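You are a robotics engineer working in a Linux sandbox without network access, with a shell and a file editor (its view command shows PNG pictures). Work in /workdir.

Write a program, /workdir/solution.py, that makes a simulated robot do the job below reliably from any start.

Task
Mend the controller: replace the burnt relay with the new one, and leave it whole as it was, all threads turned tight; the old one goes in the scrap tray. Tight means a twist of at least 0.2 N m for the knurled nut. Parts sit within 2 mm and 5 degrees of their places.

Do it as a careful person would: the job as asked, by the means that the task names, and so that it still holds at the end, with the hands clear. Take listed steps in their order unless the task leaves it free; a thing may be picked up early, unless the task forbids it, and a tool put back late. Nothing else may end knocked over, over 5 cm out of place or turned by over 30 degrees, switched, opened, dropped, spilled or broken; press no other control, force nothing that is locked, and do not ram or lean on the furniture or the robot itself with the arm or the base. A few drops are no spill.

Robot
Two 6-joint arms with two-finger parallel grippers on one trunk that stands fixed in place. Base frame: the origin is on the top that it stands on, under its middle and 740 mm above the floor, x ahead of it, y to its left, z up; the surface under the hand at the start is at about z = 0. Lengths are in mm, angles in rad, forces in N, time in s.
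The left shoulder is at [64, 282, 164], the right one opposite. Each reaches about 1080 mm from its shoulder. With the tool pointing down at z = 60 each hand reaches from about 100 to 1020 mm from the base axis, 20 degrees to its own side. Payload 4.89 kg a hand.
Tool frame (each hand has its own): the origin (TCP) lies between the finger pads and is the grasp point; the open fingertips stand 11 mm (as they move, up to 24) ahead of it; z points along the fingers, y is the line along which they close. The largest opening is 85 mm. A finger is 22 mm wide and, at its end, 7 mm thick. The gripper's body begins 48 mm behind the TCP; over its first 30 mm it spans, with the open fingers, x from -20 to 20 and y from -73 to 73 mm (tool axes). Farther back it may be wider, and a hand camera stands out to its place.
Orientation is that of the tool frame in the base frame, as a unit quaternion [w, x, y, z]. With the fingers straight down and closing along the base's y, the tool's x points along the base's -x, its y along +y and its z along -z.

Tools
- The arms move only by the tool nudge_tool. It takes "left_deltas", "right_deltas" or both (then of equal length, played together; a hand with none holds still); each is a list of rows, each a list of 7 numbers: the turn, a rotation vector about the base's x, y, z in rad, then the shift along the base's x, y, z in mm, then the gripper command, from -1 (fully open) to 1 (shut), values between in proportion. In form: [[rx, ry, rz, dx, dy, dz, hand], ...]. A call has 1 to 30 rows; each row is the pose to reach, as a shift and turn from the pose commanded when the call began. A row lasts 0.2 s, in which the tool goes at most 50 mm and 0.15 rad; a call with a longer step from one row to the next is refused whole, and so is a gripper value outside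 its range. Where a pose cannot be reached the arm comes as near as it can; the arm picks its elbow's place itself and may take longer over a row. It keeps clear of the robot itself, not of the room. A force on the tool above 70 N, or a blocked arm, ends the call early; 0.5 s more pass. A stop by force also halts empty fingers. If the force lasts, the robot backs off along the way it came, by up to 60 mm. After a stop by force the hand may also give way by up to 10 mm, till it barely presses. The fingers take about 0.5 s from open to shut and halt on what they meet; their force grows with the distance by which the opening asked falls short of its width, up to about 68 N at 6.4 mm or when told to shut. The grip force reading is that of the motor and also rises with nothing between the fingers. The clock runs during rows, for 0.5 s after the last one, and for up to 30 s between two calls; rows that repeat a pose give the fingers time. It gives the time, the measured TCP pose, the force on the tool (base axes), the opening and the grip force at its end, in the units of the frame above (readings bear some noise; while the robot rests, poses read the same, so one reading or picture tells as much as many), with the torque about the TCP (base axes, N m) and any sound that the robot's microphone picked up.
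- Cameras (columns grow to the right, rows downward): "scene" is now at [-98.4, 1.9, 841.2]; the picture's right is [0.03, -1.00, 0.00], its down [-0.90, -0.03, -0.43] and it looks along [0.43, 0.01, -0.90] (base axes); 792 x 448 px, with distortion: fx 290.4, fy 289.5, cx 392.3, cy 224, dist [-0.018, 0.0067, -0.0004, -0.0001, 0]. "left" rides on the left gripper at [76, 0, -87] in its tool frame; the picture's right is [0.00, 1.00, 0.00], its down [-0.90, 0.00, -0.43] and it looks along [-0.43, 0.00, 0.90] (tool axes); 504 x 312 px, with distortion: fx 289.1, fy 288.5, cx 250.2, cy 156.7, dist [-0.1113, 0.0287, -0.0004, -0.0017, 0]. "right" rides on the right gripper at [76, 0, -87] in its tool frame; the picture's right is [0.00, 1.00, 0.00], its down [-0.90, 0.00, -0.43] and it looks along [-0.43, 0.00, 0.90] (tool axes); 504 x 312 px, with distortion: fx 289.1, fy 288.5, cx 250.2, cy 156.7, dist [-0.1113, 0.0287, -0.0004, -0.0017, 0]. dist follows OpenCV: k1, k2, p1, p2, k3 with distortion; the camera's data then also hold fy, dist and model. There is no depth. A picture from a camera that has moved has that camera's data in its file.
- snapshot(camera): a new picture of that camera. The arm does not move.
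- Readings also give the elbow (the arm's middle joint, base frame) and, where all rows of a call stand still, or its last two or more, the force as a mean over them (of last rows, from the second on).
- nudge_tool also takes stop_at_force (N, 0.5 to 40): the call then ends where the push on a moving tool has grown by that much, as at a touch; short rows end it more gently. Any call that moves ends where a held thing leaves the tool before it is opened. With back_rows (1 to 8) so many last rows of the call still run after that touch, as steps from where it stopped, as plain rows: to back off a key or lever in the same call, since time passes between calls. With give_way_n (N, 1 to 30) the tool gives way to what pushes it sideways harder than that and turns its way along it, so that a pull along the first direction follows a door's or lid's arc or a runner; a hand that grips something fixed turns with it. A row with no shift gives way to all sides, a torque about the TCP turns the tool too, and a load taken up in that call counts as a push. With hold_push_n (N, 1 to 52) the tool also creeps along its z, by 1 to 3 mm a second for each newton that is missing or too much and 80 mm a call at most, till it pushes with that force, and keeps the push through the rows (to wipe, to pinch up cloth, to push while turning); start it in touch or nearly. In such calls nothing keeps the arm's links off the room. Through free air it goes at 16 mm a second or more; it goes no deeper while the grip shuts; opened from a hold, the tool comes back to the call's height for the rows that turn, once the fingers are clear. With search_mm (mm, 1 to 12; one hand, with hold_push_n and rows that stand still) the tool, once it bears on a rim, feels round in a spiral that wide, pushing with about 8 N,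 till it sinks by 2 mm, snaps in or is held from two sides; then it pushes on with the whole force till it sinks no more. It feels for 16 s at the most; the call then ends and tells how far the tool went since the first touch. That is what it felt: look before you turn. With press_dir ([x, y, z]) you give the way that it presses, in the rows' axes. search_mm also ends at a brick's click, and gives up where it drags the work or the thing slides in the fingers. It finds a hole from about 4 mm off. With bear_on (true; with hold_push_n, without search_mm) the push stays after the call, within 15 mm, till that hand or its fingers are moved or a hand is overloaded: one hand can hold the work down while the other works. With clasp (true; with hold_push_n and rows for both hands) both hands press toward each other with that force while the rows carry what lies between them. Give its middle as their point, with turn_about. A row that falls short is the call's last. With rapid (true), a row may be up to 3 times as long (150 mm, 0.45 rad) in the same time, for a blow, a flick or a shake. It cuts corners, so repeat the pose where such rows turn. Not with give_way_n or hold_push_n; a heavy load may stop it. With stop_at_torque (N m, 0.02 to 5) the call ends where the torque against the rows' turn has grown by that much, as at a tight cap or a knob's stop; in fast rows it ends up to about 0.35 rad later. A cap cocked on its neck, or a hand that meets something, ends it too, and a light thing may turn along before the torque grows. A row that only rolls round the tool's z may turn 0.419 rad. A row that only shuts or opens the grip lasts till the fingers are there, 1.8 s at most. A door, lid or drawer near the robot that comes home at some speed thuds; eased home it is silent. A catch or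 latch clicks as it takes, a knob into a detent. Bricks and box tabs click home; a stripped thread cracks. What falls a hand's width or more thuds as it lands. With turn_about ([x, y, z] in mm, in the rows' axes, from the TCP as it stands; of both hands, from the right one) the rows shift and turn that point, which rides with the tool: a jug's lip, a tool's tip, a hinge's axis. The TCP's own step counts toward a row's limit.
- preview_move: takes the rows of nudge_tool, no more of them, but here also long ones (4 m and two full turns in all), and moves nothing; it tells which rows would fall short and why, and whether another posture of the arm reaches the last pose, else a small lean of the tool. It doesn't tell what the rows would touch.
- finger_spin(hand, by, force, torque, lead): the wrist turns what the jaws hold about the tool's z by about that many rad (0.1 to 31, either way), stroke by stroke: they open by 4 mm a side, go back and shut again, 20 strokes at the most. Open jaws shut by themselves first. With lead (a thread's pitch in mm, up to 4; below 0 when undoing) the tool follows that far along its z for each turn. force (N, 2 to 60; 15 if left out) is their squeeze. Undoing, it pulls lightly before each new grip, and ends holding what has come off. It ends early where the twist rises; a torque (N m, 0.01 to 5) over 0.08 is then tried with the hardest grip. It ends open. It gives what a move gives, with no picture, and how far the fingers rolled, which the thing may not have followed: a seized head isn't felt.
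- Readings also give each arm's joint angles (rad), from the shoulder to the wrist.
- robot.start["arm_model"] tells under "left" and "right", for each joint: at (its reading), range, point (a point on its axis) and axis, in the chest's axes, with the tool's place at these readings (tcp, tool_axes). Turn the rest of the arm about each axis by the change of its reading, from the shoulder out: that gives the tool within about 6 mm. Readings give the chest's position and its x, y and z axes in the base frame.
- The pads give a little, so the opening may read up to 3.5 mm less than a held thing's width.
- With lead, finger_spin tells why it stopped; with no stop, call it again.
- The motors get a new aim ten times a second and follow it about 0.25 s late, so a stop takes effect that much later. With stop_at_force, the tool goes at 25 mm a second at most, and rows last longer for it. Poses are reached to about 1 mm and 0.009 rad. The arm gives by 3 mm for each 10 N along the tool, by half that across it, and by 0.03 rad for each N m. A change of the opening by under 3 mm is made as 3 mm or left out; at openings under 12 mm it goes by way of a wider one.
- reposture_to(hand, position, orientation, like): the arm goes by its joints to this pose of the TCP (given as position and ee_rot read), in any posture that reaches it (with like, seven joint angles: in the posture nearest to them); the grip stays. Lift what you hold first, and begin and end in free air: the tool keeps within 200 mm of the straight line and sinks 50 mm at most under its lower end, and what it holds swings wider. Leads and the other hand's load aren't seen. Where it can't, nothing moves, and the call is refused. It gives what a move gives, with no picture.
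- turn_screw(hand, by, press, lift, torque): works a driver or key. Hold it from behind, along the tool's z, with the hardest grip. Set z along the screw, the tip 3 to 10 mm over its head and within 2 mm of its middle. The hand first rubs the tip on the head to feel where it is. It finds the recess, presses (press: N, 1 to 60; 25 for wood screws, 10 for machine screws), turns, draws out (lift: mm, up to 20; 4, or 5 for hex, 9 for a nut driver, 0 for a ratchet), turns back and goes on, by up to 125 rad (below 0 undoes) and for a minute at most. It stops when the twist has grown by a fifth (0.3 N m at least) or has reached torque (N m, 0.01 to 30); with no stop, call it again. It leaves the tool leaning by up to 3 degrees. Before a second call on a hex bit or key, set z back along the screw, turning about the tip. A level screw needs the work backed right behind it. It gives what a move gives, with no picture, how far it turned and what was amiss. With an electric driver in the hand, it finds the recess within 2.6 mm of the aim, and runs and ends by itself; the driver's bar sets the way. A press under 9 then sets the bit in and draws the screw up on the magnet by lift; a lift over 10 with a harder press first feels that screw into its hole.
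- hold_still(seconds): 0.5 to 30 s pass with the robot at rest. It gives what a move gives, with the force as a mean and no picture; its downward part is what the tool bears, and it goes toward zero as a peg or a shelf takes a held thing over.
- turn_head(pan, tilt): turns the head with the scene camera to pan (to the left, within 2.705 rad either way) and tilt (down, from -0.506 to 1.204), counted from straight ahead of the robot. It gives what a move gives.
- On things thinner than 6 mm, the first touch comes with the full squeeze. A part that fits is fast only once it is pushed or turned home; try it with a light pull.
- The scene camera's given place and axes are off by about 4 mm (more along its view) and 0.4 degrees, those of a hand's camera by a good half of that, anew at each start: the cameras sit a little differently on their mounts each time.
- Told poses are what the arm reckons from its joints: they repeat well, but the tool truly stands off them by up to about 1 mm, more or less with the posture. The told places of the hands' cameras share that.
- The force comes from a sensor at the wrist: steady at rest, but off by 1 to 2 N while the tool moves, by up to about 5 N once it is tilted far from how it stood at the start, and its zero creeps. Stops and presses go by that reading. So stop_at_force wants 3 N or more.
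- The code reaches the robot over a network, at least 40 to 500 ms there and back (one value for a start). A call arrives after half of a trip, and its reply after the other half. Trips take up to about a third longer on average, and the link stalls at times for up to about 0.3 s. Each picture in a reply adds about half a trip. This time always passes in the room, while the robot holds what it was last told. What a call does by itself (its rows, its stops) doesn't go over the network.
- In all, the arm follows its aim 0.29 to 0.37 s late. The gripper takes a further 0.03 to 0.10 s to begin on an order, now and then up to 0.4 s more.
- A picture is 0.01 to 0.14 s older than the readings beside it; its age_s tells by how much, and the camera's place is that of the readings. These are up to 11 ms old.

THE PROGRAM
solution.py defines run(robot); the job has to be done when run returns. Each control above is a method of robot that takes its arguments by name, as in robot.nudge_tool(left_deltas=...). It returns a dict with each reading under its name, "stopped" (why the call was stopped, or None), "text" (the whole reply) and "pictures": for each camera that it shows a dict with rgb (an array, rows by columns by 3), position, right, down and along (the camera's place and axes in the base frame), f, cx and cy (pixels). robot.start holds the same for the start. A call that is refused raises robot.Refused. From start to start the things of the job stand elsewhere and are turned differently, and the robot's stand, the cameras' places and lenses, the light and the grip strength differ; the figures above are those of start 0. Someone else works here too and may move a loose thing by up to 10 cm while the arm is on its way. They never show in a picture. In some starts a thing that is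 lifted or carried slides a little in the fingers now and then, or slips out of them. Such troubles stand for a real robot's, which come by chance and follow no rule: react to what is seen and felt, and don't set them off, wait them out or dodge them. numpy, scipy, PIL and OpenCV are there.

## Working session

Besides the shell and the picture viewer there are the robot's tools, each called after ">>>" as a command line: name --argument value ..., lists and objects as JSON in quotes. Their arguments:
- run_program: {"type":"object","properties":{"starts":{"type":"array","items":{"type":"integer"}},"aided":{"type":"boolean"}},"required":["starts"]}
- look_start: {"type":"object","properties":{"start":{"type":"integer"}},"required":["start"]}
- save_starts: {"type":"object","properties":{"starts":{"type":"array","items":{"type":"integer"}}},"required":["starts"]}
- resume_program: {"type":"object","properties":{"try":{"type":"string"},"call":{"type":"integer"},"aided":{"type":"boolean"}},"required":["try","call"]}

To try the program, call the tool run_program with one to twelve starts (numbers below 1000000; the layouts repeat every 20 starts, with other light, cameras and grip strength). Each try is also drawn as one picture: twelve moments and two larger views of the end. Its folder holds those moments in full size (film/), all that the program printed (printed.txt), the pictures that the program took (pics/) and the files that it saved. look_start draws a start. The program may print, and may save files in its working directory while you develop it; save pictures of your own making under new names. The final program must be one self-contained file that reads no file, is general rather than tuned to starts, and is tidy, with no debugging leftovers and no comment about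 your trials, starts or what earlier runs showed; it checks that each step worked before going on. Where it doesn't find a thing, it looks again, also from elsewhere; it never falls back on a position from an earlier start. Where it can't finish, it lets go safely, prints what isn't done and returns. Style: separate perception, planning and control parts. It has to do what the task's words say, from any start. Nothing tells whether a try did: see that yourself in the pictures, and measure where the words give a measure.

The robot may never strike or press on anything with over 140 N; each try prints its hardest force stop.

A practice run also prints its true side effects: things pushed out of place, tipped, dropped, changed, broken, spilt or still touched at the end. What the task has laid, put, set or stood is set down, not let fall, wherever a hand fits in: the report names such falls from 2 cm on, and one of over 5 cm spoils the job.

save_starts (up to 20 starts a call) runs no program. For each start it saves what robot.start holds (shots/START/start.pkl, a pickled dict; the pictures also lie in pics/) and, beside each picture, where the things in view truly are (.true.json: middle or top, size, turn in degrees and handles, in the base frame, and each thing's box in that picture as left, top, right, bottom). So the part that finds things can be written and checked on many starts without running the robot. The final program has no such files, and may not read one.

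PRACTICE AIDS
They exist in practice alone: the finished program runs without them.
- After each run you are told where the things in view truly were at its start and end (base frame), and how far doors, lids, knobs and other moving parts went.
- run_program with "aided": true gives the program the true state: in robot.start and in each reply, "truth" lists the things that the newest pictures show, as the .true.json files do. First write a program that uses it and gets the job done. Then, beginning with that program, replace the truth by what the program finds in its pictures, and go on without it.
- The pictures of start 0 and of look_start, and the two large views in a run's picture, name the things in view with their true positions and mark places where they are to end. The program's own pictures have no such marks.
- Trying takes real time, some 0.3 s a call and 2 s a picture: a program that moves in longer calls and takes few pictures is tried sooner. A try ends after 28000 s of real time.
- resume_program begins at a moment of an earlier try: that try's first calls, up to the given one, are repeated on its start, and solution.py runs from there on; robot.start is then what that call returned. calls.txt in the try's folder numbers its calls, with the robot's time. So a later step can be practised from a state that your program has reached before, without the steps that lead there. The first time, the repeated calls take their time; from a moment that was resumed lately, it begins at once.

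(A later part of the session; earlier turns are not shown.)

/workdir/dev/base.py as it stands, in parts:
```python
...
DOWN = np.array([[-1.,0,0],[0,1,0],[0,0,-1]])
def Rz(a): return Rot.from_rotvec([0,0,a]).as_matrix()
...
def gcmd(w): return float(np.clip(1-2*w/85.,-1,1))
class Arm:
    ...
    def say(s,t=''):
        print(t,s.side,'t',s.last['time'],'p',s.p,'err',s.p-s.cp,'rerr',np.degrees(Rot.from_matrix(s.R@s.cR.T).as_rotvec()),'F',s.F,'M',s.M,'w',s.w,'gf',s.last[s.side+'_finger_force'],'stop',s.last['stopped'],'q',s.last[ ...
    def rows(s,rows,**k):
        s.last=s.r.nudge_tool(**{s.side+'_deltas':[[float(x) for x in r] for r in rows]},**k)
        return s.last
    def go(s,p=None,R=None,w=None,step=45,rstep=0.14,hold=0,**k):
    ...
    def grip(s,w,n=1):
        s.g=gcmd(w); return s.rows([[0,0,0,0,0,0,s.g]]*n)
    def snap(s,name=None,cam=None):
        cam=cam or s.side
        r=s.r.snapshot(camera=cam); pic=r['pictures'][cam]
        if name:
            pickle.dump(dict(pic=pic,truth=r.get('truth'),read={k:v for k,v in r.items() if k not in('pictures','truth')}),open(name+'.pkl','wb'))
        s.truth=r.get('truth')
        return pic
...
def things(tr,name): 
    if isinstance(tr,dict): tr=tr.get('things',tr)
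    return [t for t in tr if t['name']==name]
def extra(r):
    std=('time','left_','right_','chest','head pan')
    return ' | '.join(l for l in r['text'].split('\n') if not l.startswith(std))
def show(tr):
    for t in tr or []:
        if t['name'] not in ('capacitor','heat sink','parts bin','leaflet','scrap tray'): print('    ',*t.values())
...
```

View /workdir/tmp/m.png

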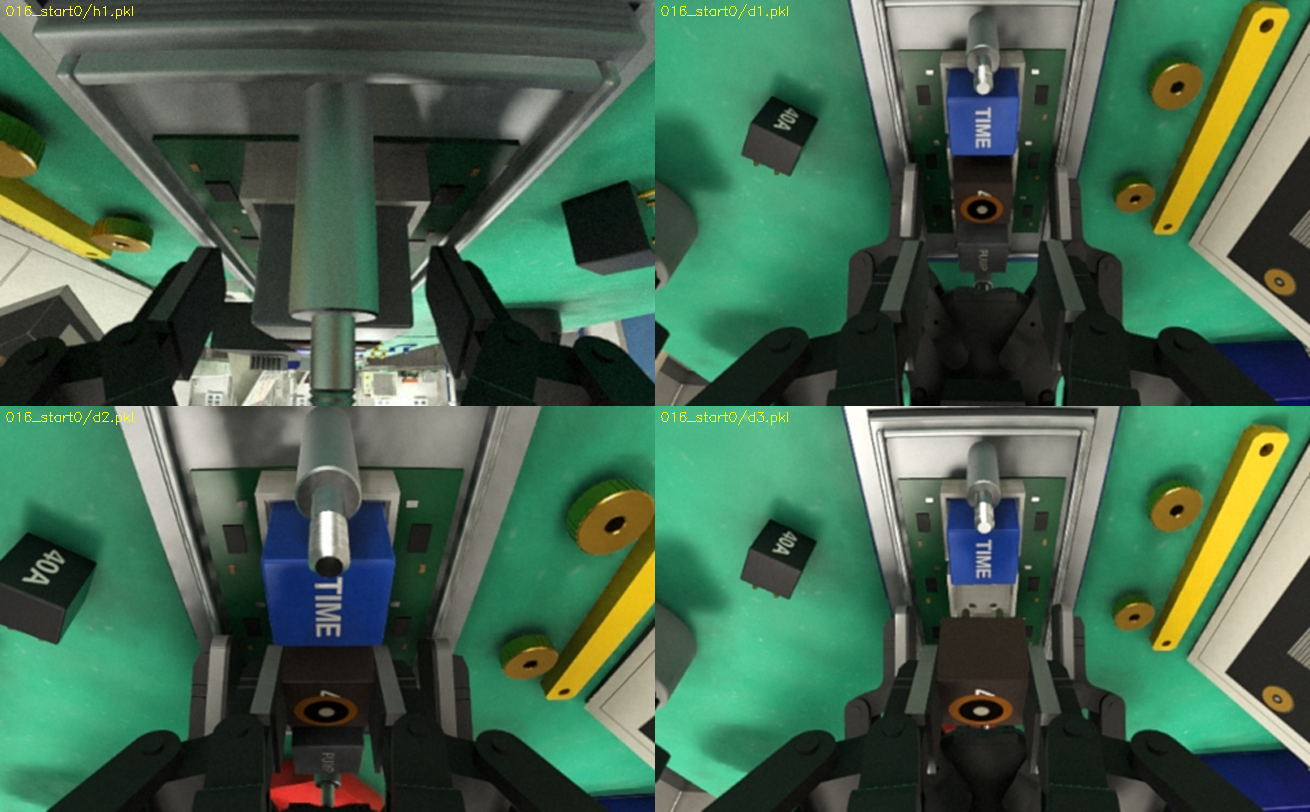

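```bash
cd /workdir && cat > dev/rect.py <<'EOF'
import sys,cv2,numpy as np,pickle,json
def load(f):
    if f.endswith('.pkl'): return pickle.load(open(f,'rb'))['pic']
    d=json.load(open(f[:-4]+'.json')); d['rgb']=cv2.imread(f)[:,:,::-1].copy(); return d
def proj(pic,P):
    R=np.array([pic['right'],pic['down'],pic['along']],float); q=(P-np.array(pic['position']))@R.T
    x,y=q[...,0]/q[...,2],q[...,1]/q[...,2]; k1,k2,p1,p2,k3=pic['dist']; r=x*x+y*y; s=1+r*(k1+r*(k2+r*k3))
    return np.stack([pic['f']*(x*s+2*p1*x*y+p2*(r+2*x*x))+pic['cx'],pic['fy']*(y*s+p1*(r+2*y*y)+2*p2*x*y)+pic['cy']],-1)
def rect(pic,c,hx,hy,s=5,tick=10):
    # image right = -y, up = +x
    v,u=np.mgrid[0:int(2*hx*s)+1,0:int(2*hy*s)+1]
    P=np.stack([c[0]+hx-v/s,c[1]+hy-u/s,c[2]+0*u],-1); m=proj(pic,P).astype(np.float32)
    im=cv2.remap(np.ascontiguousarray(pic['rgb'][:,:,::-1]),m[...,0],m[...,1],cv2.INTER_CUBIC)
    for a in range(-int(hx//tick)*tick,int(hx)+1,tick):
        for b in range(-int(hy//tick)*tick,int(hy)+1,tick):
            cv2.circle(im,(int((hy-b)*s),int((hx-a)*s)),2 if a==0 or b==0 else 1,(0,0,255),-1)
    return im
EOF
python3 - <<'EOF'
import sys; sys.path.insert(0,'dev')
from rect import *
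a=rect(load('runs/013_start0/r11.pkl'),(270,60,26),65,115,6)
b=rect(load('runs/013_start0/t4.pkl'),(270,60,89),35,115,6)
cv2.imwrite('tmp/m.png',np.vstack([a,b]))
EOF
cat runs/014_start0/pics/292_left.json
```

```text
{"position": [319.7, 75.5, 215.1], "right": [-0.7519, -0.6592, 0.0038], "down": [-0.5936, 0.6795, 0.4311], "along": [-0.2868, 0.322, -0.9023], "f": 289.1, "cx": 250.2, "cy": 156.7, "fy": 288.5, "dist": [-0.1113, 0.0287, -0.0004, -0.0017, 0], "model": "radial", "age_s": 0.018}
```

View /workdir/tmp/m.png

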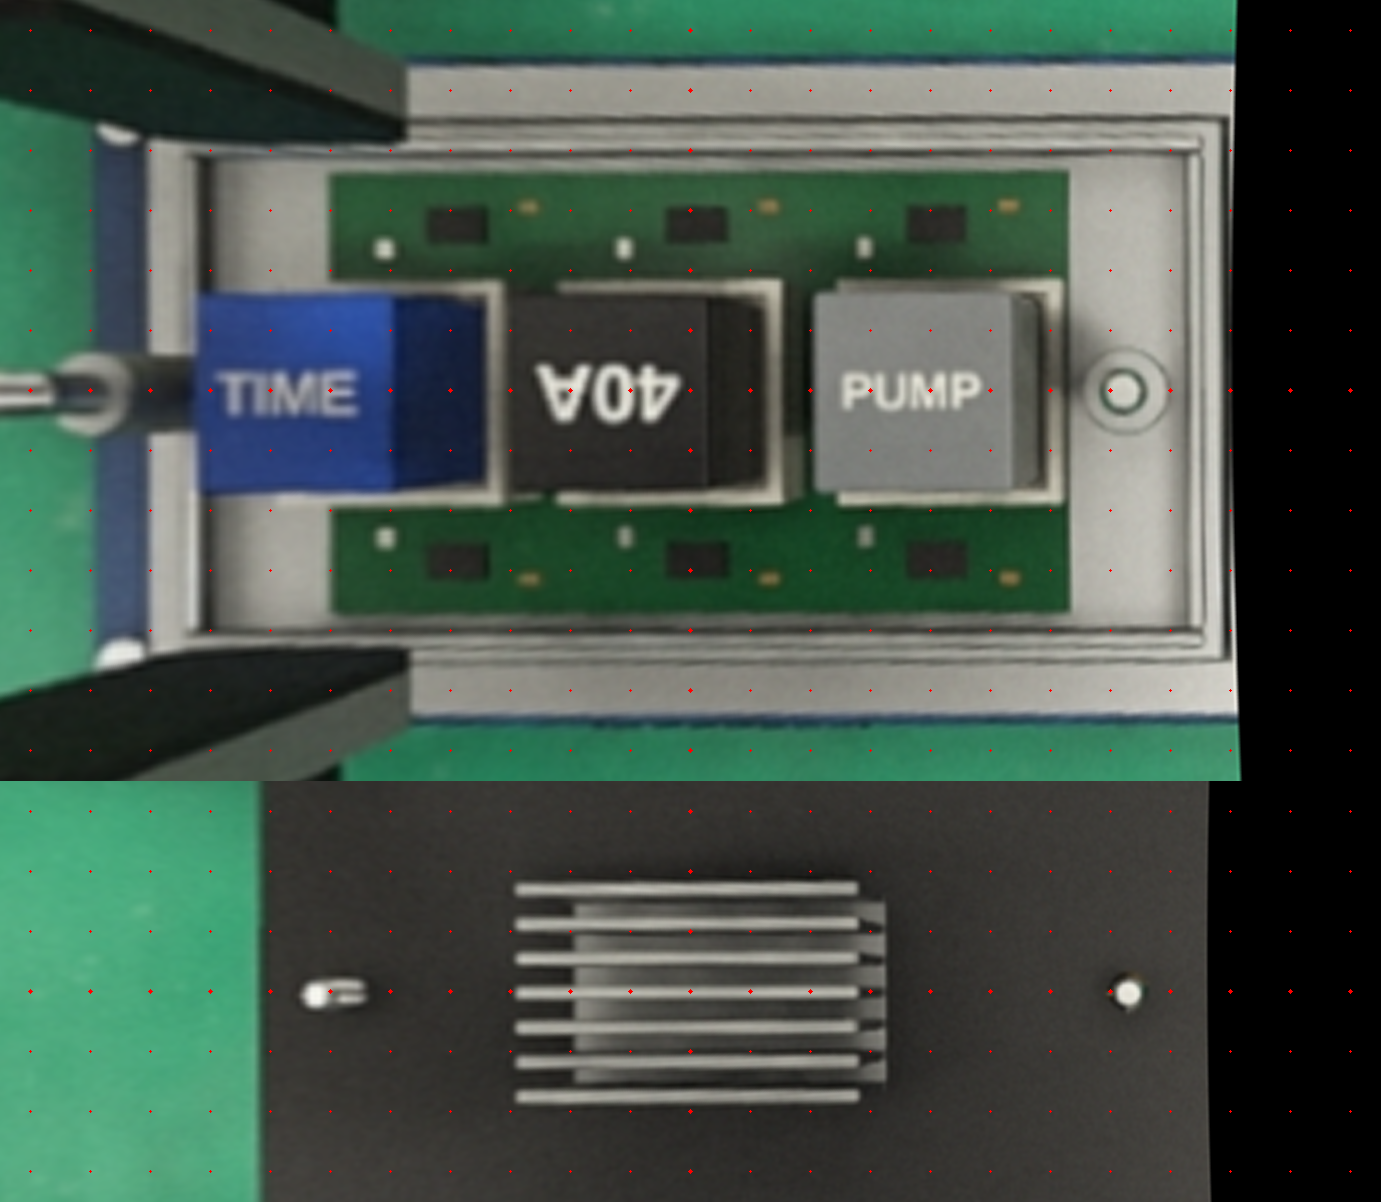

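```bash
cd /workdir && cat > dev/e13.py <<'EOF'
def run(robot):
    L=Arm(robot,'left'); L.g=gcmd(22)
    Q=Rz(np.pi/2)@DOWN
    L.cp=np.array([270.3,132,130.]); L.cR=Q
    def tell(n,*names):
        L.snap(n)
        for k in names: show(things(L.truth,k)[:1])
    L.grip(0); tell('a0','knurled nut')
    for d in [(0,0),(.7,0),(1.4,0),(2,0),(3,0),(0,1),(0,2),(-1.4,0),(-2.2,0),(0,-1.5),(0,-2.5),(0,0)]:
        x,y=270+d[0],132.2+d[1]
        L.go([x,y,110]); L.go([x,y,106],step=2); e=L.p-L.cp
        L.go([x,y,100.5],step=1,hold=3); print(d,'free',e,'on',L.p-[270,132.2,0],L.F,L.M)
        L.go([x,y,110],step=3)
    tell('a1','knurled nut','controller base')
    x,y=272.5,133
    L.go([x,y,110]); L.go([x,y,104.5],step=2)
    L.rows([[0,0,0,0,0,0,L.g]]*3,hold_push_n=5,search_mm=4); L.say(); print(extra(L.last)); tell('a2','knurled nut','controller base')
EOF
cat dev/base.py dev/e13.py > solution.py
```

```text
(no output)
```

>>> resume_program --try "013_start0" --call 254 --aided true

```text
start 0: the program ran to its end; ended at 686 s after 55 calls; force stops 0; side effects: cu nut0 is still touched; picture: runs/017_start0/film.png
truly, at the start (base frame, mm): finned lid middle [270.0, 60.0, 56.0], turned -90.0 degrees; new relay middle [154.0, 68.0, 14.0], turned -125.0 degrees; knurled nut middle [270.0, 132.0, 78.0], turned -90.0 degrees; knurled nut middle [270.0, -12.0, 78.0], turned -90.0 degrees; scrap tray top [254.0, -179.0, 4.0], turned -62.0 degrees; parts bin middle [590.0, -305.0, 35.0], turned -91.0 degrees; heat sink middle [560.0, -306.0, 14.0], turned -91.0 degrees; heat sink middle [619.0, -305.0, 14.0], turned -92.0 degrees; leaflet middle [525.0, 173.0, 133.0], turned -89.0 degrees; capacitor middle [545.0, -428.0, 23.0], turned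 -88.0 degrees; capacitor middle [588.0, -428.0, 23.0], turned -87.0 degrees; parts bin middle [590.0, -450.0, 35.0], turned -88.0 degrees; capacitor middle [547.0, -474.0, 23.0], turned -90.0 degrees; scrap tray middle [254.0, -179.0, 11.0], turned -62.0 degrees; capacitor middle [590.0, -473.0, 23.0], turned -88.0 degrees; controller base middle [270.0, 60.0, 44.0], turned -90.0 degrees
truly, at the end (base frame, mm): hold-down bar middle [401.0, 64.0, 5.0], turned -96.0 degrees; finned lid middle [269.0, 60.0, 57.0], turned -90.0 degrees; knurled nut middle [267.0, 132.0, 85.0], turned -74.0 degrees; knurled nut middle [369.0, 21.0, 7.0], turned -54.0 degrees; burnt relay middle [253.0, -179.0, 21.0], turned -90.0 degrees; scrap tray top [254.0, -179.0, 4.0], turned -62.0 degrees; controller base middle [269.0, 60.0, 45.0], turned -90.0 degrees; leaflet middle [525.0, 173.0, 133.0], turned -89.0 degrees; scrap tray middle [254.0, -179.0, 11.0], turned -62.0 degrees; capacitor middle [545.0, -428.0, 23.0], turned -88.0 degrees; heat sink middle [560.0, -306.0, 14.0], turned -91.0 degrees; capacitor middle [547.0, -474.0, 23.0], turned -90.0 degrees; parts bin middle [590.0, -305.0, 35.0], turned -91.0 degrees; capacitor middle [588.0, -428.0, 23.0], turned -87.0 degrees; parts bin middle [590.0, -450.0, 35.0], turned -88.0 degrees; heat sink middle [619.0, -305.0, 14.0], turned -92.0 degrees
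     knurled nut [269.0, 133.0, 106.0] [26.0, 26.0, 14.0] -75.0 0 [99.0, 113.0]
(0, 0) free [ 0.4  0.2 -3. ] on [  0.4   0.1 102.9] [-1.5  2.5 17.1] [ 0.09 -0.12  0.  ]
(0.7, 0) free [-0.5  0.1 -3.3] on [  0.4   0.  102.7] [-1.5 -0.5 16.2] [ 0.08 -0.03  0.02]
(1.4, 0) free [-0.5  0.5 -2.9] on [  1.    0.2 103. ] [-3.8  1.8 17.2] [0.12 0.1  0.  ]
(2, 0) free [-0.9  0.2 -3.1] on [  1.2   0.  102.9] [-4.7  2.8 17.3] [0.05 0.05 0.02]
(3, 0) free [-1.4  0.1 -3.2] on [  1.6  -0.1 102.8] [-9.1  2.1 18.3] [ 0.12 -0.02  0.  ]
(0, 1) free [-0.6  0.1 -2.6] on [ -0.1   0.9 102.4] [-0.9 -0.9 16.7] [0.17 0.05 0.02]
(0, 2) free [ 0.1  0.3 -3.6] on [  0.1   2.1 102.1] [-0.1 -1.3 16. ] [0.14 0.1  0.02]
(-1.4, 0) free [-0.7  0.1 -3.3] on [ -2.    0.  102.7] [-4.4  1.7 17.4] [0.24 0.03 0.02]
(-2.2, 0) free [-0.8 -0.1 -3.3] on [ -2.9  -0.2 102.7] [-4.4  1.9 18. ] [ 0.18 -0.02  0.02]
(0, -1.5) free [-0.7  0.9 -3.4] on [ -0.5  -0.7 102.6] [-4.6  2.6 18.4] [ 0.05 -0.06  0.02]
(0, -2.5) free [-0.5  0.8 -3.2] on [ -0.4  -1.8 102.7] [-4.3  3.  18.2] [0.03 0.   0.01]
(0, 0) free [-0.2 -0.2 -3.5] on [ -0.1  -0.2 102.3] [-0.5  0.1 15.9] [-0.14 -0.01  0.  ]
     knurled nut [268.0, 133.0, 88.0] [26.0, 26.0, 14.0] -75.0 4 [79.0, 96.0]
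     controller base [270.0, 60.0, 44.0] [176.0, 92.0, 68.0] -90.0 0 [10.0, 78.0]
 left t 685.7 p [267.5 132.3 103. ] err [-5.  -0.7 -1.5] rerr [ 0.08 -0.89  0.97] F [10.4  1.5  4.7] M [ 0.13 -0.24  0.02] w 25.2 gf 64.2 stop None q [0.565, -0.204, 0.0, 2.423, 2.231, 1.581, 2.154] {}
left joints allow a turn about the tool's z of: [5.061, -0.873] | the left tool went since the first touch: [-4.5, -0.7, 0.2]
     knurled nut [267.0, 132.0, 85.0] [26.0, 26.0, 14.0] -74.0 1 [78.0, 93.0]
     controller base [269.0, 60.0, 45.0] [176.0, 92.0, 68.0] -90.0 1 [10.0, 80.0]
```

```bash
cd /workdir && python3 - <<'EOF'
import sys,pickle; sys.path.insert(0,'dev')
from rect import *
ims=[]
for s in range(20):
    st=pickle.load(open(f'shots/{s}/start.pkl','rb')); pic=st['pictures']['scene']
    im=rect(pic,(300,50,0),300,500,0.4,tick=100); cv2.putText(im,str(s),(5,20),0,.7,(0,255,255),2); ims.append(im)
    uv=proj(pic,np.array([[x,y,0.] for x in range(100,400,10) for y in range(-300,300,10)])).astype(int)
    print(s,np.median(pic['rgb'][uv[:,1],uv[:,0]],0),end='; ')
cv2.imwrite('tmp/m.png',np.vstack([np.hstack(ims[i:i+4]) for i in range(0,20,4)]))
EOF
```

```text
0 [39. 92. 66.]; 1 [ 59. 132.  93.]; 2 [ 41. 115.  93.]; 3 [ 41. 104.  77.]; 4 [ 49. 115.  88.]; 5 [ 54.5 125.   94. ]; 6 [ 44. 112.  87.]; 7 [ 45. 123.  94.]; 8 [ 43. 103.  77.]; 9 [ 40. 107.  85.]; 10 [ 58. 131.  95.]; 11 [ 51. 129.  99.]; 12 [ 49. 116.  88.]; 13 [ 41.  100.   80.5]; 14 [ 45. 116.  89.]; 15 [ 52. 126. 102.]; 16 [ 60.  140.5 104. ]; 17 [ 44. 109.  78.]; 18 [40. 95. 69.]; 19 [ 43. 103.  72.]; 
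```

View /workdir/tmp/m.png

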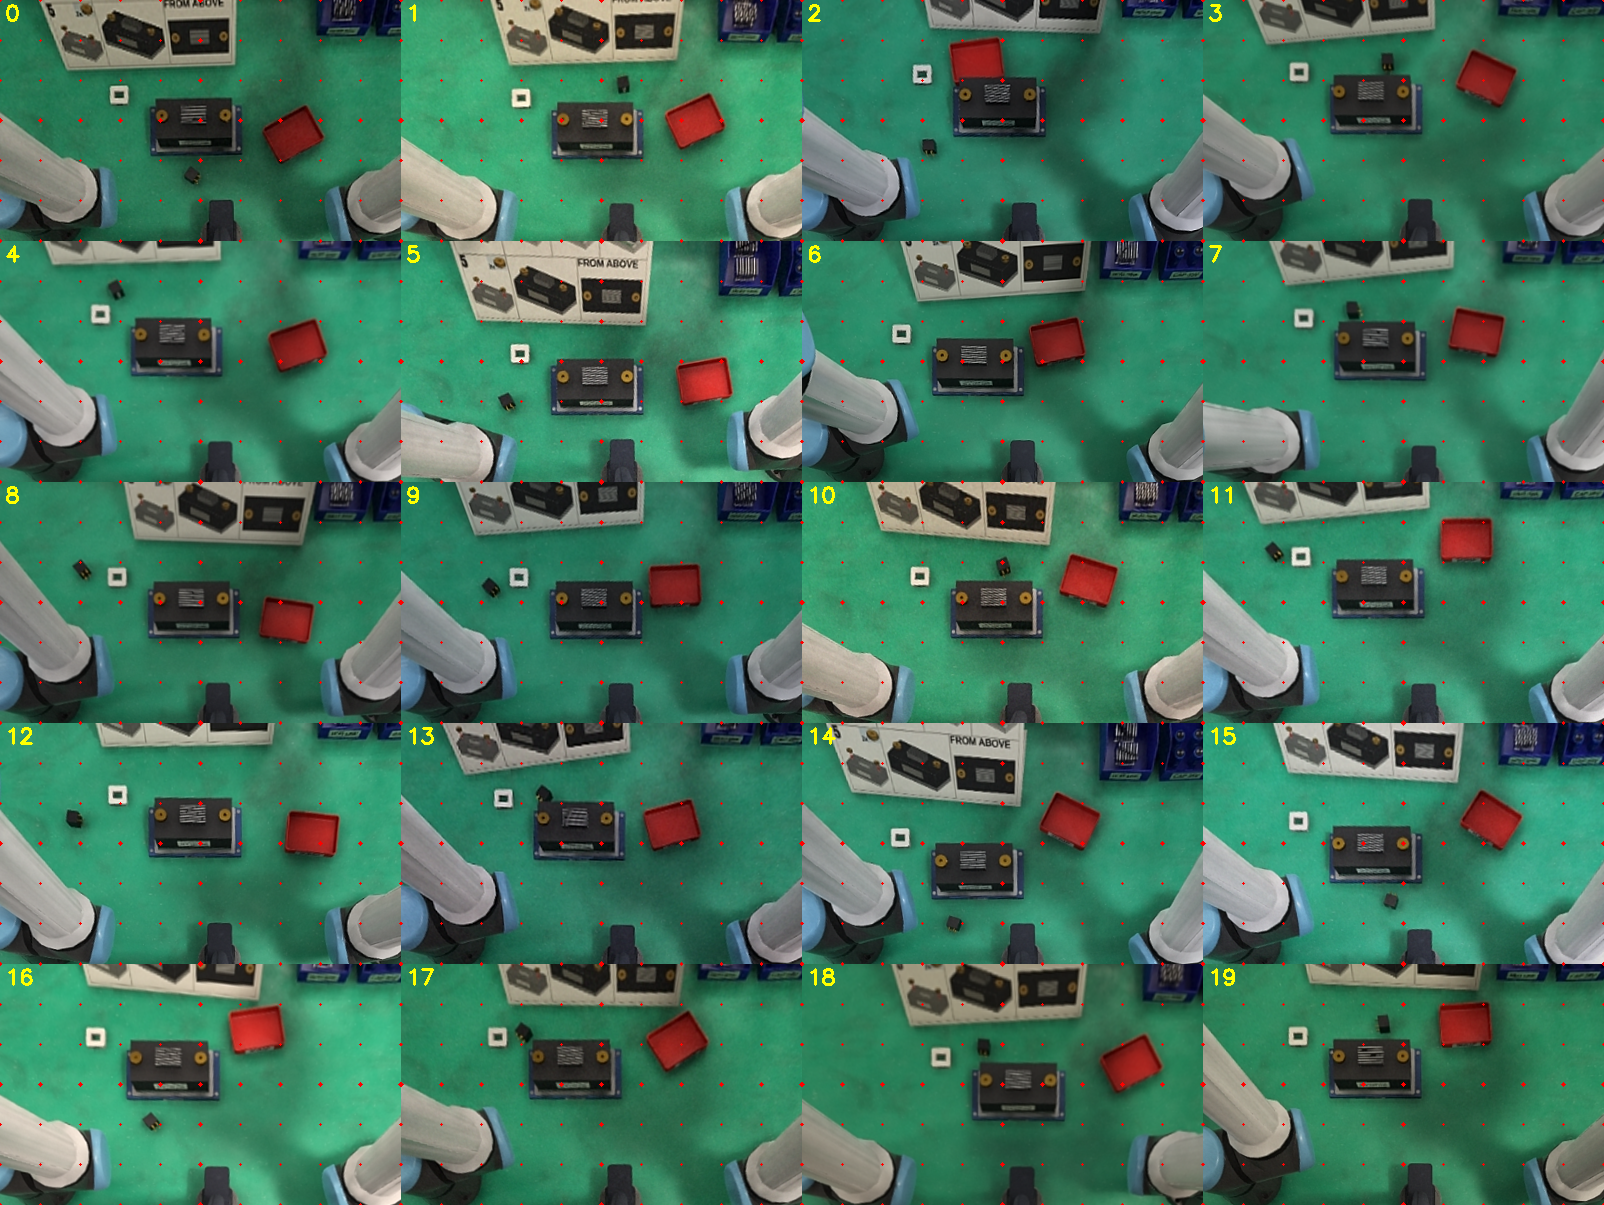

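```bash
mkdir -p /workdir/dev/src && cd /workdir/dev/src && cat > a_head.py <<'EOF'
"""Replace the controller's burnt relay with the new one and close the controller again.

The file has five parts: geometry, perception, planning, control and the job itself.
Lengths are in mm, angles in rad, forces in N; a pose is a 4 x 4 matrix in the base frame.
"""
import itertools
from dataclasses import dataclass, field

import cv2
import numpy as np
from scipy import ndimage
from scipy.optimize import least_squares
from scipy.spatial.transform import Rotation

# ======================================================================================
# Geometry
# ======================================================================================

DEG = np.pi / 180
UP = np.array([0.0, 0.0, 1.0])


def shift(x=0.0, y=0.0, z=0.0):
    pose = np.eye(4)
    pose[:3, 3] = x, y, z
    return pose


def turn(x=0.0, y=0.0, z=0.0):
    """The pose that turns by the rotation vector (x, y, z)."""
    pose = np.eye(4)
    pose[:3, :3] = cv2.Rodrigues(np.array([x, y, z], float))[0]
    return pose


def inv(pose):
    return np.linalg.inv(pose)


def place_of(pose):
    return pose[:3, 3].copy()


def turn_of(pose):
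    return Rotation.from_matrix(pose[:3, :3]).as_rotvec()


def moved_to(pose, place):
    return shift(*(place - pose[:3, 3])) @ pose


def carried(pose, points):
    return np.asarray(points, float) @ pose[:3, :3].T + pose[:3, 3]


def about(point, rotation):
    """The given rotation, carried out about a point."""
    return shift(*point) @ rotation @ shift(*-np.asarray(point, float))


def bearing(vector):
    return np.arctan2(vector[1], vector[0])


def wrapped(angle):
    return (angle + np.pi) % (2 * np.pi) - np.pi


def length(vector):
    return np.linalg.norm(vector, axis=-1)


def swing(a, b):
    """The shortest rotation vector that takes the unit vector a to b."""
    axis = np.cross(a, b)
    return axis * np.arctan2(length(axis), a @ b) / max(length(axis), 1e-9)


def gap(a, b):
    """Distance and angle between two poses."""
    return length(a[:3, 3] - b[:3, 3]), length(turn_of(inv(a) @ b))


def corners(xs, ys, zs):
    return np.array(list(itertools.product(xs, ys, zs)), float)


def circle(radius, x=0.0, y=0.0, z=0.0, count=36):
    angles = np.arange(count) * 2 * np.pi / count
    return np.c_[x + radius * np.cos(angles), y + radius * np.sin(angles), np.full(count, z)]


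DOWN = turn(y=np.pi)                    # fingers straight down, camera on the -x side
ACROSS = turn(z=np.pi / 2) @ DOWN       # fingers closing along x, camera on the -y side


class Trouble(Exception):
    """A step has not worked."""


class Dropped(Trouble):
    """The held part has left the fingers."""


EOF
cat > c_view.py <<'EOF'
# ======================================================================================
# Perception
# ======================================================================================

class View:
    """A picture with its camera's pose, split into the colour classes that the job needs."""

    def __init__(self, picture, mount_error=None, tool=None, opening=None):
        camera = shift(*picture["position"])
        camera[:3, :3] = np.array([picture[key] for key in ("right", "down", "along")]).T
        self.told_camera = camera
        self.camera = camera if mount_error is None else camera @ mount_error
        self.tool = tool
        self.focal = np.array([picture["f"], picture.get("fy", picture["f"])])
        self.middle = np.array([picture["cx"], picture["cy"]])
        self.distortion = np.array(picture.get("dist", np.zeros(5)), float)

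        self.rgb = cv2.GaussianBlur(np.asarray(picture["rgb"], np.float32), (0, 0), 0.7)
        red, green, blue = cv2.split(self.rgb)
        hue, saturation, value = cv2.split(cv2.cvtColor(self.rgb, cv2.COLOR_RGB2HSV))
        self.channels = {"light": (red + 2 * green + blue) / 4, "warm": red - blue, "red": red}
        self.clear = np.ones(hue.shape, bool) if tool is None else ~self._fingers(opening)
        self.mat = self.clear & (abs(hue - 152) < 24) & (saturation > 0.33) & (value > 35)
        self.red = self.clear & (abs(hue - 180) > 164) & (saturation > 0.55) & (value > 45)
        self.yellow = self.clear & (abs(hue - 43) < 19) & (saturation > 0.45) & (value > 50)
        self.blue = self.clear & (abs(hue - 225) < 20) & (saturation > 0.45) & (value > 45)
        self.dark = self.clear & (value < 95) & (saturation * value < 8 + 0.22 * value)

    def project(self, points, camera=None):
        """The pixels (column, row) of points given in the base frame."""
        local = carried(inv(self.camera if camera is None else camera), points)
        depth = np.maximum(local[..., 2], 1.0)
        x, y = np.clip(local[..., 0] / depth, -2, 2), np.clip(local[..., 1] / depth, -2, 2)
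        k1, k2, p1, p2, k3 = self.distortion
        r = x * x + y * y
        radial = 1 + r * (k1 + r * (k2 + r * k3))
        bent = np.stack([x * radial + 2 * p1 * x * y + p2 * (r + 2 * x * x),
                         y * radial + 2 * p2 * x * y + p1 * (r + 2 * y * y)], axis=-1)
        return bent * self.focal + self.middle

    def rays(self, pixels):
        bent = (np.reshape(pixels, (-1, 1, 2)) - self.middle) / self.focal
        flat = cv2.undistortPoints(bent, np.eye(3), self.distortion)[:, 0]
        rays = np.c_[flat, np.ones(len(flat))] @ self.camera[:3, :3].T
        return rays / length(rays)[:, None]

    def on_level(self, pixels, height):
        """Where the pixels' rays meet the level plane at that height."""
        rays, eye = self.rays(pixels), place_of(self.camera)
        return eye + rays * (height - eye[2]) / np.minimum(rays[:, 2:], -0.05)

    def read(self, image, pixels):
        """The image's values at the pixels; 0 outside of the picture."""
        where = [pixels[..., 1], pixels[..., 0]]
        return ndimage.map_coordinates(image.astype(np.float32, copy=False), where, order=1)

    def share(self, mask, points):
        """Which share of the points in clear view falls on the mask."""
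        pixels = self.project(points)
        return self.read(mask, pixels).sum() / max(self.read(self.clear, pixels).sum(), 1.0)

    def _fingers(self, opening):
        mask = np.zeros(self.rgb.shape[:2], np.uint8)
        half, tip = opening / 2, fingertip(opening)
        finger = np.r_[corners((-12, 12), (half - 1, half + 12), [tip + 1]),
                       corners((-15, 15), (half - 1, half + 32), [tip - 48])]
        links = corners((-20, 20), (half - 1, 80), (tip - 48, -48))
        for part, side in itertools.product((finger, links), (-1, 1)):
            pixels = self.project(carried(self.tool, part * [1, side, 1]))
            cv2.fillConvexPoly(mask, cv2.convexHull(pixels.round().astype(np.int32)), 1)
        return cv2.dilate(mask, np.ones((5, 5), np.uint8)) > 0


def blobs(mask, least):
    """The pixel lists of the mask's connected patches of at least that size."""
    labels, count = ndimage.label(mask)
    sizes = np.bincount(labels.ravel())
    return [np.argwhere(labels == n)[:, ::-1].astype(float)
            for n in range(1, count + 1) if sizes[n] >= least]


def match_edges(view, outline, pose, reach):
    """Seek the picture's edges up to `reach` pixels from an outline that is laid over it.

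    Gives the matched points of the outline, their normals and the found pixels, and how many
    points were in view.
    """
    local = carried(inv(view.camera) @ pose, outline.points)
    flat = (local[:, :2] / np.maximum(local[:, 2:], 1.0) * view.focal).astype(np.float32)
    ring = cv2.convexHull(flat, returnPoints=False)[:, 0]
    sides = length(flat[np.roll(ring, -1)] - flat[ring]) + 1e-6
    ends = np.cumsum(sides)
    marks = np.linspace(0, ends[-1], int(np.clip(ends[-1] / outline.spacing, 12, 300)) + 2)[1:-1]
    side = np.searchsorted(ends, marks)
    first, last = outline.points[ring[side]], outline.points[np.roll(ring, -1)[side]]
    points = last - (last - first) * ((ends[side] - marks) / sides[side])[:, None]

    pixels = view.project(carried(pose, points))
    along = view.project(carried(pose, points + 0.01 * (last - first))) - pixels
    normals = np.c_[along[:, 1], -along[:, 0]] / (length(along)[:, None] + 1e-12)
    offsets = np.arange(-reach - 1.0, reach + 1.25, 0.5)
    lines = pixels[:, None] + offsets[None, :, None] * normals[:, None]
    clear = view.read(view.clear, lines) > 0.99
    profile = view.read(view.channels[outline.channel], lines) * outline.sign
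    fall = (profile[:, :-2] - profile[:, 2:]) * (clear[:, :-2] & clear[:, 2:])
    before, at, after = fall[:, :-2], fall[:, 1:-1], fall[:, 2:]
    peaks = np.where((at >= before) & (at > after) & (at > EDGE_CONTRAST), at, 0)
    best = np.argmax(np.sqrt(peaks) / (1 + (offsets[2:-2] / reach) ** 2), axis=1)
    before, at, after, peak = (a[np.arange(len(best)), best] for a in (before, at, after, peaks))
    offset = offsets[2:-2][best] + 0.25 * (after - before) / np.maximum(2 * at - before - after, 1e-6)
    seen = clear[:, len(offsets) // 2]
    good = seen & (peak > 0)
    return points[good], normals[good], (pixels + offset[:, None] * normals)[good], seen.sum()


def match_all(views, outlines, pose, reach):
    matches, seen = [], 0
    for view in views:
        *found, counts = zip(*(match_edges(view, outline, pose, reach) for outline in outlines))
        matches.append((view, *map(np.concatenate, found)))
        seen += sum(counts)
    return matches, seen


def edge_misses(matches, pose, camera_change=np.eye(4)):
    return np.concatenate([
        ((view.project(carried(pose, points), view.camera @ camera_change) - found) * normals).sum(1)
        for view, points, normals, found in matches])


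def small_pose(step):
    return shift(*step[:3]) @ turn(*step[3:])


def robust_step(misses, doubt, scale):
    """The step that makes the misses least; `doubt` is how large each entry may well be."""
    doubt = np.asarray(doubt, float)
    start = misses(0 * doubt)
    slopes = np.array([(misses(1e-3 * row) - start) * 1e3 if row.any() else 0 * start
                       for row in np.diag(doubt)]).T
    step = np.zeros(len(doubt))
    for _ in range(8):
        weighted = slopes.T / (1 + ((start + slopes @ step) / scale) ** 2) / scale ** 2
        step = -np.linalg.solve(weighted @ slopes + np.eye(len(doubt)), weighted @ start)
    return step * doubt


def fit(views, outlines, guess, doubt, axes=np.eye(4), reaches=(10, 6, 3, 2, 1.5)):
    """Move the guess till its outlines lie on the pictures' edges.

    `doubt` gives the freedom along and about `axes`. Returns the pose and the share of the
    outlines' visible length that found an edge.
    """
    pose = guess
    for reach in reaches:
        matches, seen = match_all(views, outlines, pose, reach)
        frame = moved_to(axes, place_of(pose))
        rest = inv(frame) @ pose
        step = robust_step(lambda s: edge_misses(matches, frame @ small_pose(s) @ rest), doubt, reach / 3)
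        pose = frame @ small_pose(step) @ rest
    return pose, (abs(edge_misses(matches, pose)) < 1.0).sum() / max(seen, 12)


def fit_camera_mount(views, outlines, pose):
    """How the camera truly sits on the hand, from views of one level part from several sides."""
    doubt = [*LEVEL, 3, 3, 3, 0.4 * DEG, 0.4 * DEG, 0.4 * DEG]
    error = np.eye(4)
    for chosen, reach in zip([outlines[:1]] * 3 + [outlines] * 3, (12, 8, 4, 2, 1.5, 1.5)):
        matches, seen = match_all(views, chosen, pose, reach)
        step = robust_step(lambda s: edge_misses(matches, pose @ small_pose(s[:6]), small_pose(s[6:])),
                           doubt, reach / 3)
        pose, error = pose @ small_pose(step[:6]), error @ small_pose(step[6:])
        for view in views:
            view.camera = view.told_camera @ error
    return error, pose, (abs(edge_misses(matches, pose)) < 1.0).sum() / max(seen, 12)


EOF
cat > b_parts.py <<'EOF'
EDGE_CONTRAST = 2.5
LEVEL = (8, 8, 0, 0, 0, 10 * DEG)


def fingertip(opening):
    """How far the fingertips stand ahead of the TCP."""
    return np.interp(opening, (0, 14, 28, 40, 60, 73, 85), (24.2, 24.2, 23.6, 22.5, 19, 15.5, 11))


@dataclass
class Outline:
    """The convex outline of some points; it is lighter (sign 1) or darker inside in a channel."""
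    points: np.ndarray
    channel: str
    sign: int
    spacing: float = 3.0


EOF
cat > f_control.py <<'EOF'
# ======================================================================================
# Control
# ======================================================================================

class Link:
    """Passes calls to the robot and keeps its newest readings."""

    def __init__(self, robot):
        self.robot = robot
        self.reply = robot.start
        self.hands = [Hand(self, side) for side in ("left", "right")]

    def call(self, name, **arguments):
        try:
            self.reply = getattr(self.robot, name)(**arguments)
        except self.robot.Refused as refusal:
            raise Trouble(f"the robot refused a move: {refusal}") from None
        fell_short = "out of reach" in self.reply["text"]
        if self.reply["stopped"] or fell_short or name != "nudge_tool":
            for hand in self.hands:
                hand.aim = hand.pose
        for hand in self.hands:
            hand.check_load()
        if fell_short:
            raise Trouble("a pose was out of reach")
        return self.reply["stopped"]

    def heard(self, sound):
        return any(line.startswith("heard") and sound in line for line in self.reply["text"].splitlines())

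    def picture(self, camera):
        return self.robot.snapshot(camera=camera)["pictures"][camera]


class Hand:
    """One arm with its gripper and camera."""

    def __init__(self, link, side):
        self.link, self.side = link, side
        self.arm = Arm(link.reply["arm_model"][side])
        self.aim = self.pose                # the pose last asked for
        self.asked_opening = 85.0
        self.mount_error = np.eye(4)        # of the camera
        self.load = None                    # the part held,
        self.load_pose = None               # its pose in the tool frame
        self.load_width = None              # and the opening that it keeps

    def reading(self, name):
        return np.array(self.link.reply[f"{self.side}_{name}"], float)

    @property
    def pose(self):
        pose = shift(*self.reading("position"))
        pose[:3, :3] = Rotation.from_quat(np.roll(self.reading("ee_rot"), -1)).as_matrix()
        return pose

    @property
    def force(self):
        return self.reading("wrist_force")

    @property
    def opening(self):
        return float(self.reading("gripper_width"))

    def look(self):
        return View(self.link.picture(self.side), self.mount_error, self.pose, self.opening)

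    def check_load(self):
        if self.load and self.opening < self.load_width - 3:
            part, self.load = self.load, None
            part.lose(self.pose @ self.load_pose)
            raise Dropped(f"the {part.name} slipped out of the fingers")

    def _rows(self, poses):
        grip = float(np.clip(1 - 2 * self.asked_opening / 85, -1, 1))
        return [[*map(float, turn_of(pose @ inv(self.aim))),
                 *map(float, place_of(pose) - place_of(self.aim)), grip] for pose in poses]

    def reaches(self, poses):
        """Whether the robot finds that it can go through these poses; nothing moves."""
        route = [self.aim]
        for pose in poses:
            route += self.arm.between(route[-1], pose, 250, 1.2)
        try:
            reply = self.link.robot.preview_move(**{f"{self.side}_deltas": self._rows(route[1:][-30:])})
        except self.link.robot.Refused:
            return False
        return "fall short" not in reply["text"]

    def play(self, poses, **options):
        """Go through closely spaced poses. Gives the reason if the robot stops early."""
        while poses:
            batch = list(itertools.takewhile(lambda pose: gap(self.aim, pose)[1] < 2.9, poses[:30]))
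            rows, poses, self.aim = self._rows(batch), poses[len(batch):], batch[-1]
            stopped = self.link.call("nudge_tool", **{f"{self.side}_deltas": rows}, **options)
            if stopped:
                return stopped
        return None

    def move(self, *targets, speed=200, rest=0, **options):
        """Go straight from target to target. Gives the reason if the robot stops early."""
        poses = [self.aim]
        for target in targets:
            poses += self.arm.between(poses[-1], target, speed * ROW_TIME, 0.14)
        return self.play(poses[1:] + poses[-1:] * rest, **options)

    def go(self, *targets, **options):
        """A move through free air."""
        stopped = self.move(*targets, **options)
        if stopped:
            raise Trouble(f"a move was stopped: {stopped}")

    def settle(self, target, speed=60):
        """Go to the target and take out what the arm is left short of it."""
        self.go(target, speed=speed, rest=1)
        for _ in range(3):
            distance, angle = gap(self.pose, target)
            if distance < 0.3 and angle < 0.22 * DEG:
                break
            self.aim = self.pose
            self.go(target, rest=1)

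    def set_opening(self, opening):
        self.asked_opening = opening
        self.move(self.aim)

    def roll(self, angle, rise=0.0, then=(), axis=None, **options):
        """Turn about the upright through `axis` while rising, then go to the further heights."""
        start = self.aim
        count = int(abs(angle) / 0.41) + 1
        steps = [(angle * n / count, rise * n / count) for n in range(1, count + 1)]
        steps += [(angle, rise + extra) for extra in then]
        axis = place_of(start) if axis is None else axis
        poses = [shift(z=z) @ about(axis, turn(z=a)) @ start for a, z in steps]
        rows = [[0.0, 0.0, float(a), *row[3:]] for (a, _), row in zip(steps, self._rows(poses))]
        self.aim = poses[-1]
        return self.link.call("nudge_tool", **{f"{self.side}_deltas": rows}, **options)


ROW_TIME = 0.2
EOF
cat > e_plan.py <<'EOF'
# ======================================================================================
# Planning
# ======================================================================================

class Arm:
    """What an arm's build implies for a pose of its tool."""

    def __init__(self, model):
        points, axes = np.array(model["point"]), np.array(model["axis"])
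        tcp, along = np.array(model["tcp"]), np.array(model["tool_axes"])[2]
        self.foot = points[0, :2]
        self.hand_length = (tcp - points[5]) @ along
        self.offset = (tcp - self.hand_length * along - points[0]) @ axes[1]
        self.roll_limit = model["range"][6][1] - 0.17

    def wrist(self, tool):
        """The wrist's middle, the way from there to the forearm's end and the arm's side."""
        middle = place_of(tool) - self.hand_length * tool[:3, 2]
        out = middle[:2] - self.foot
        heading = bearing(out) - np.arcsin(np.clip(self.offset / length(out), -1, 1))
        side = np.array([-np.sin(heading), np.cos(heading), 0.0])
        back = np.cross(side, tool[:3, 2])
        return middle, back / length(back), -np.sign(self.offset) * side

    def roll(self, tool):
        """The angle of the last joint, counted anticlockwise as seen from behind the tool."""
        back = self.wrist(tool)[1]
        return np.arctan2(back @ tool[:3, 1], back @ tool[:3, 0])

    def between(self, start, end, step, turn_step):
        """Poses on the straight way, turning the way round that the last joint allows."""
        way = place_of(end) - place_of(start)
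        lean = swing(start[:3, 2], end[:3, 2])
        unrolled = moved_to(turn(*lean) @ start, place_of(end))
        twist = self.roll(start) + wrapped(self.roll(unrolled) - self.roll(start)) - self.roll(end)
        count = int(max(length(way) / step, np.hypot(length(lean), twist) / turn_step)) + 1
        return [moved_to(turn(*lean * t) @ start @ turn(z=twist * t), place_of(start) + way * t)
                for t in np.arange(1, count + 1) / count]


EOF
cat > ../g1.py <<'EOF'
import pickle
def run(robot):
    link=Link(robot); L,R=link.hands
    tr=robot.start['truth']; tr=tr.get('things',tr) if isinstance(tr,dict) else tr
    get=lambda n:[np.array(t['centre']) for t in tr if t['name']==n]
    c=get('finned lid')[0]; out=[]
    def snap(h,name):
        r=robot.snapshot(camera=h.side if h else 'scene'); pic=list(r['pictures'].values())[0]
        out.append(dict(name=name,pic=pic,tool=h.pose if h else None,opening=h.opening if h else None,truth=r.get('truth'),q=h.reading('joint angles') if h else None))
        if h: print(name,round(h.arm.roll(h.pose),3),h.reading('joint angles')[6],np.round(gap(h.pose,h.aim),3))
    for h,y in ((L,520),(R,-520)):
        p=place_of(h.aim); h.asked_opening=44
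        h.go(moved_to(h.aim,[p[0],p[1],max(p[2],350)]),shift(430,y,350)@DOWN)
    snap(None,'scene')
    L.go(shift(c[0],c[1]+100,350)@DOWN)
    for k,(yaw,z,dx) in enumerate([(-150,190,15),(-90,200,25),(0,150,0),(90,150,15),(90,220,10)]):
        L.go(shift(c[0],c[1],z)@turn(z=yaw*DEG)@DOWN@shift(x=-dx*0+(dx if abs(yaw)==90 else -25)),rest=1); snap(L,'cal%d'%k)
    if get('new relay'):
        r=get('new relay')[0]
        for k,yaw in enumerate((90,0,-90)):
            T=shift(r[0],r[1],130)@turn(z=yaw*DEG)@DOWN
            if length(r[:2]-L.arm.foot)>280 and L.reaches([T]): L.go(T,rest=1); snap(L,'rel%d'%k)
    pickle.dump(out,open('data.pkl','wb'))
EOF
cd /workdir; cat dev/src/*.py dev/g1.py > solution.py; python3 -c "import solution"
```

```text
(no output)
```

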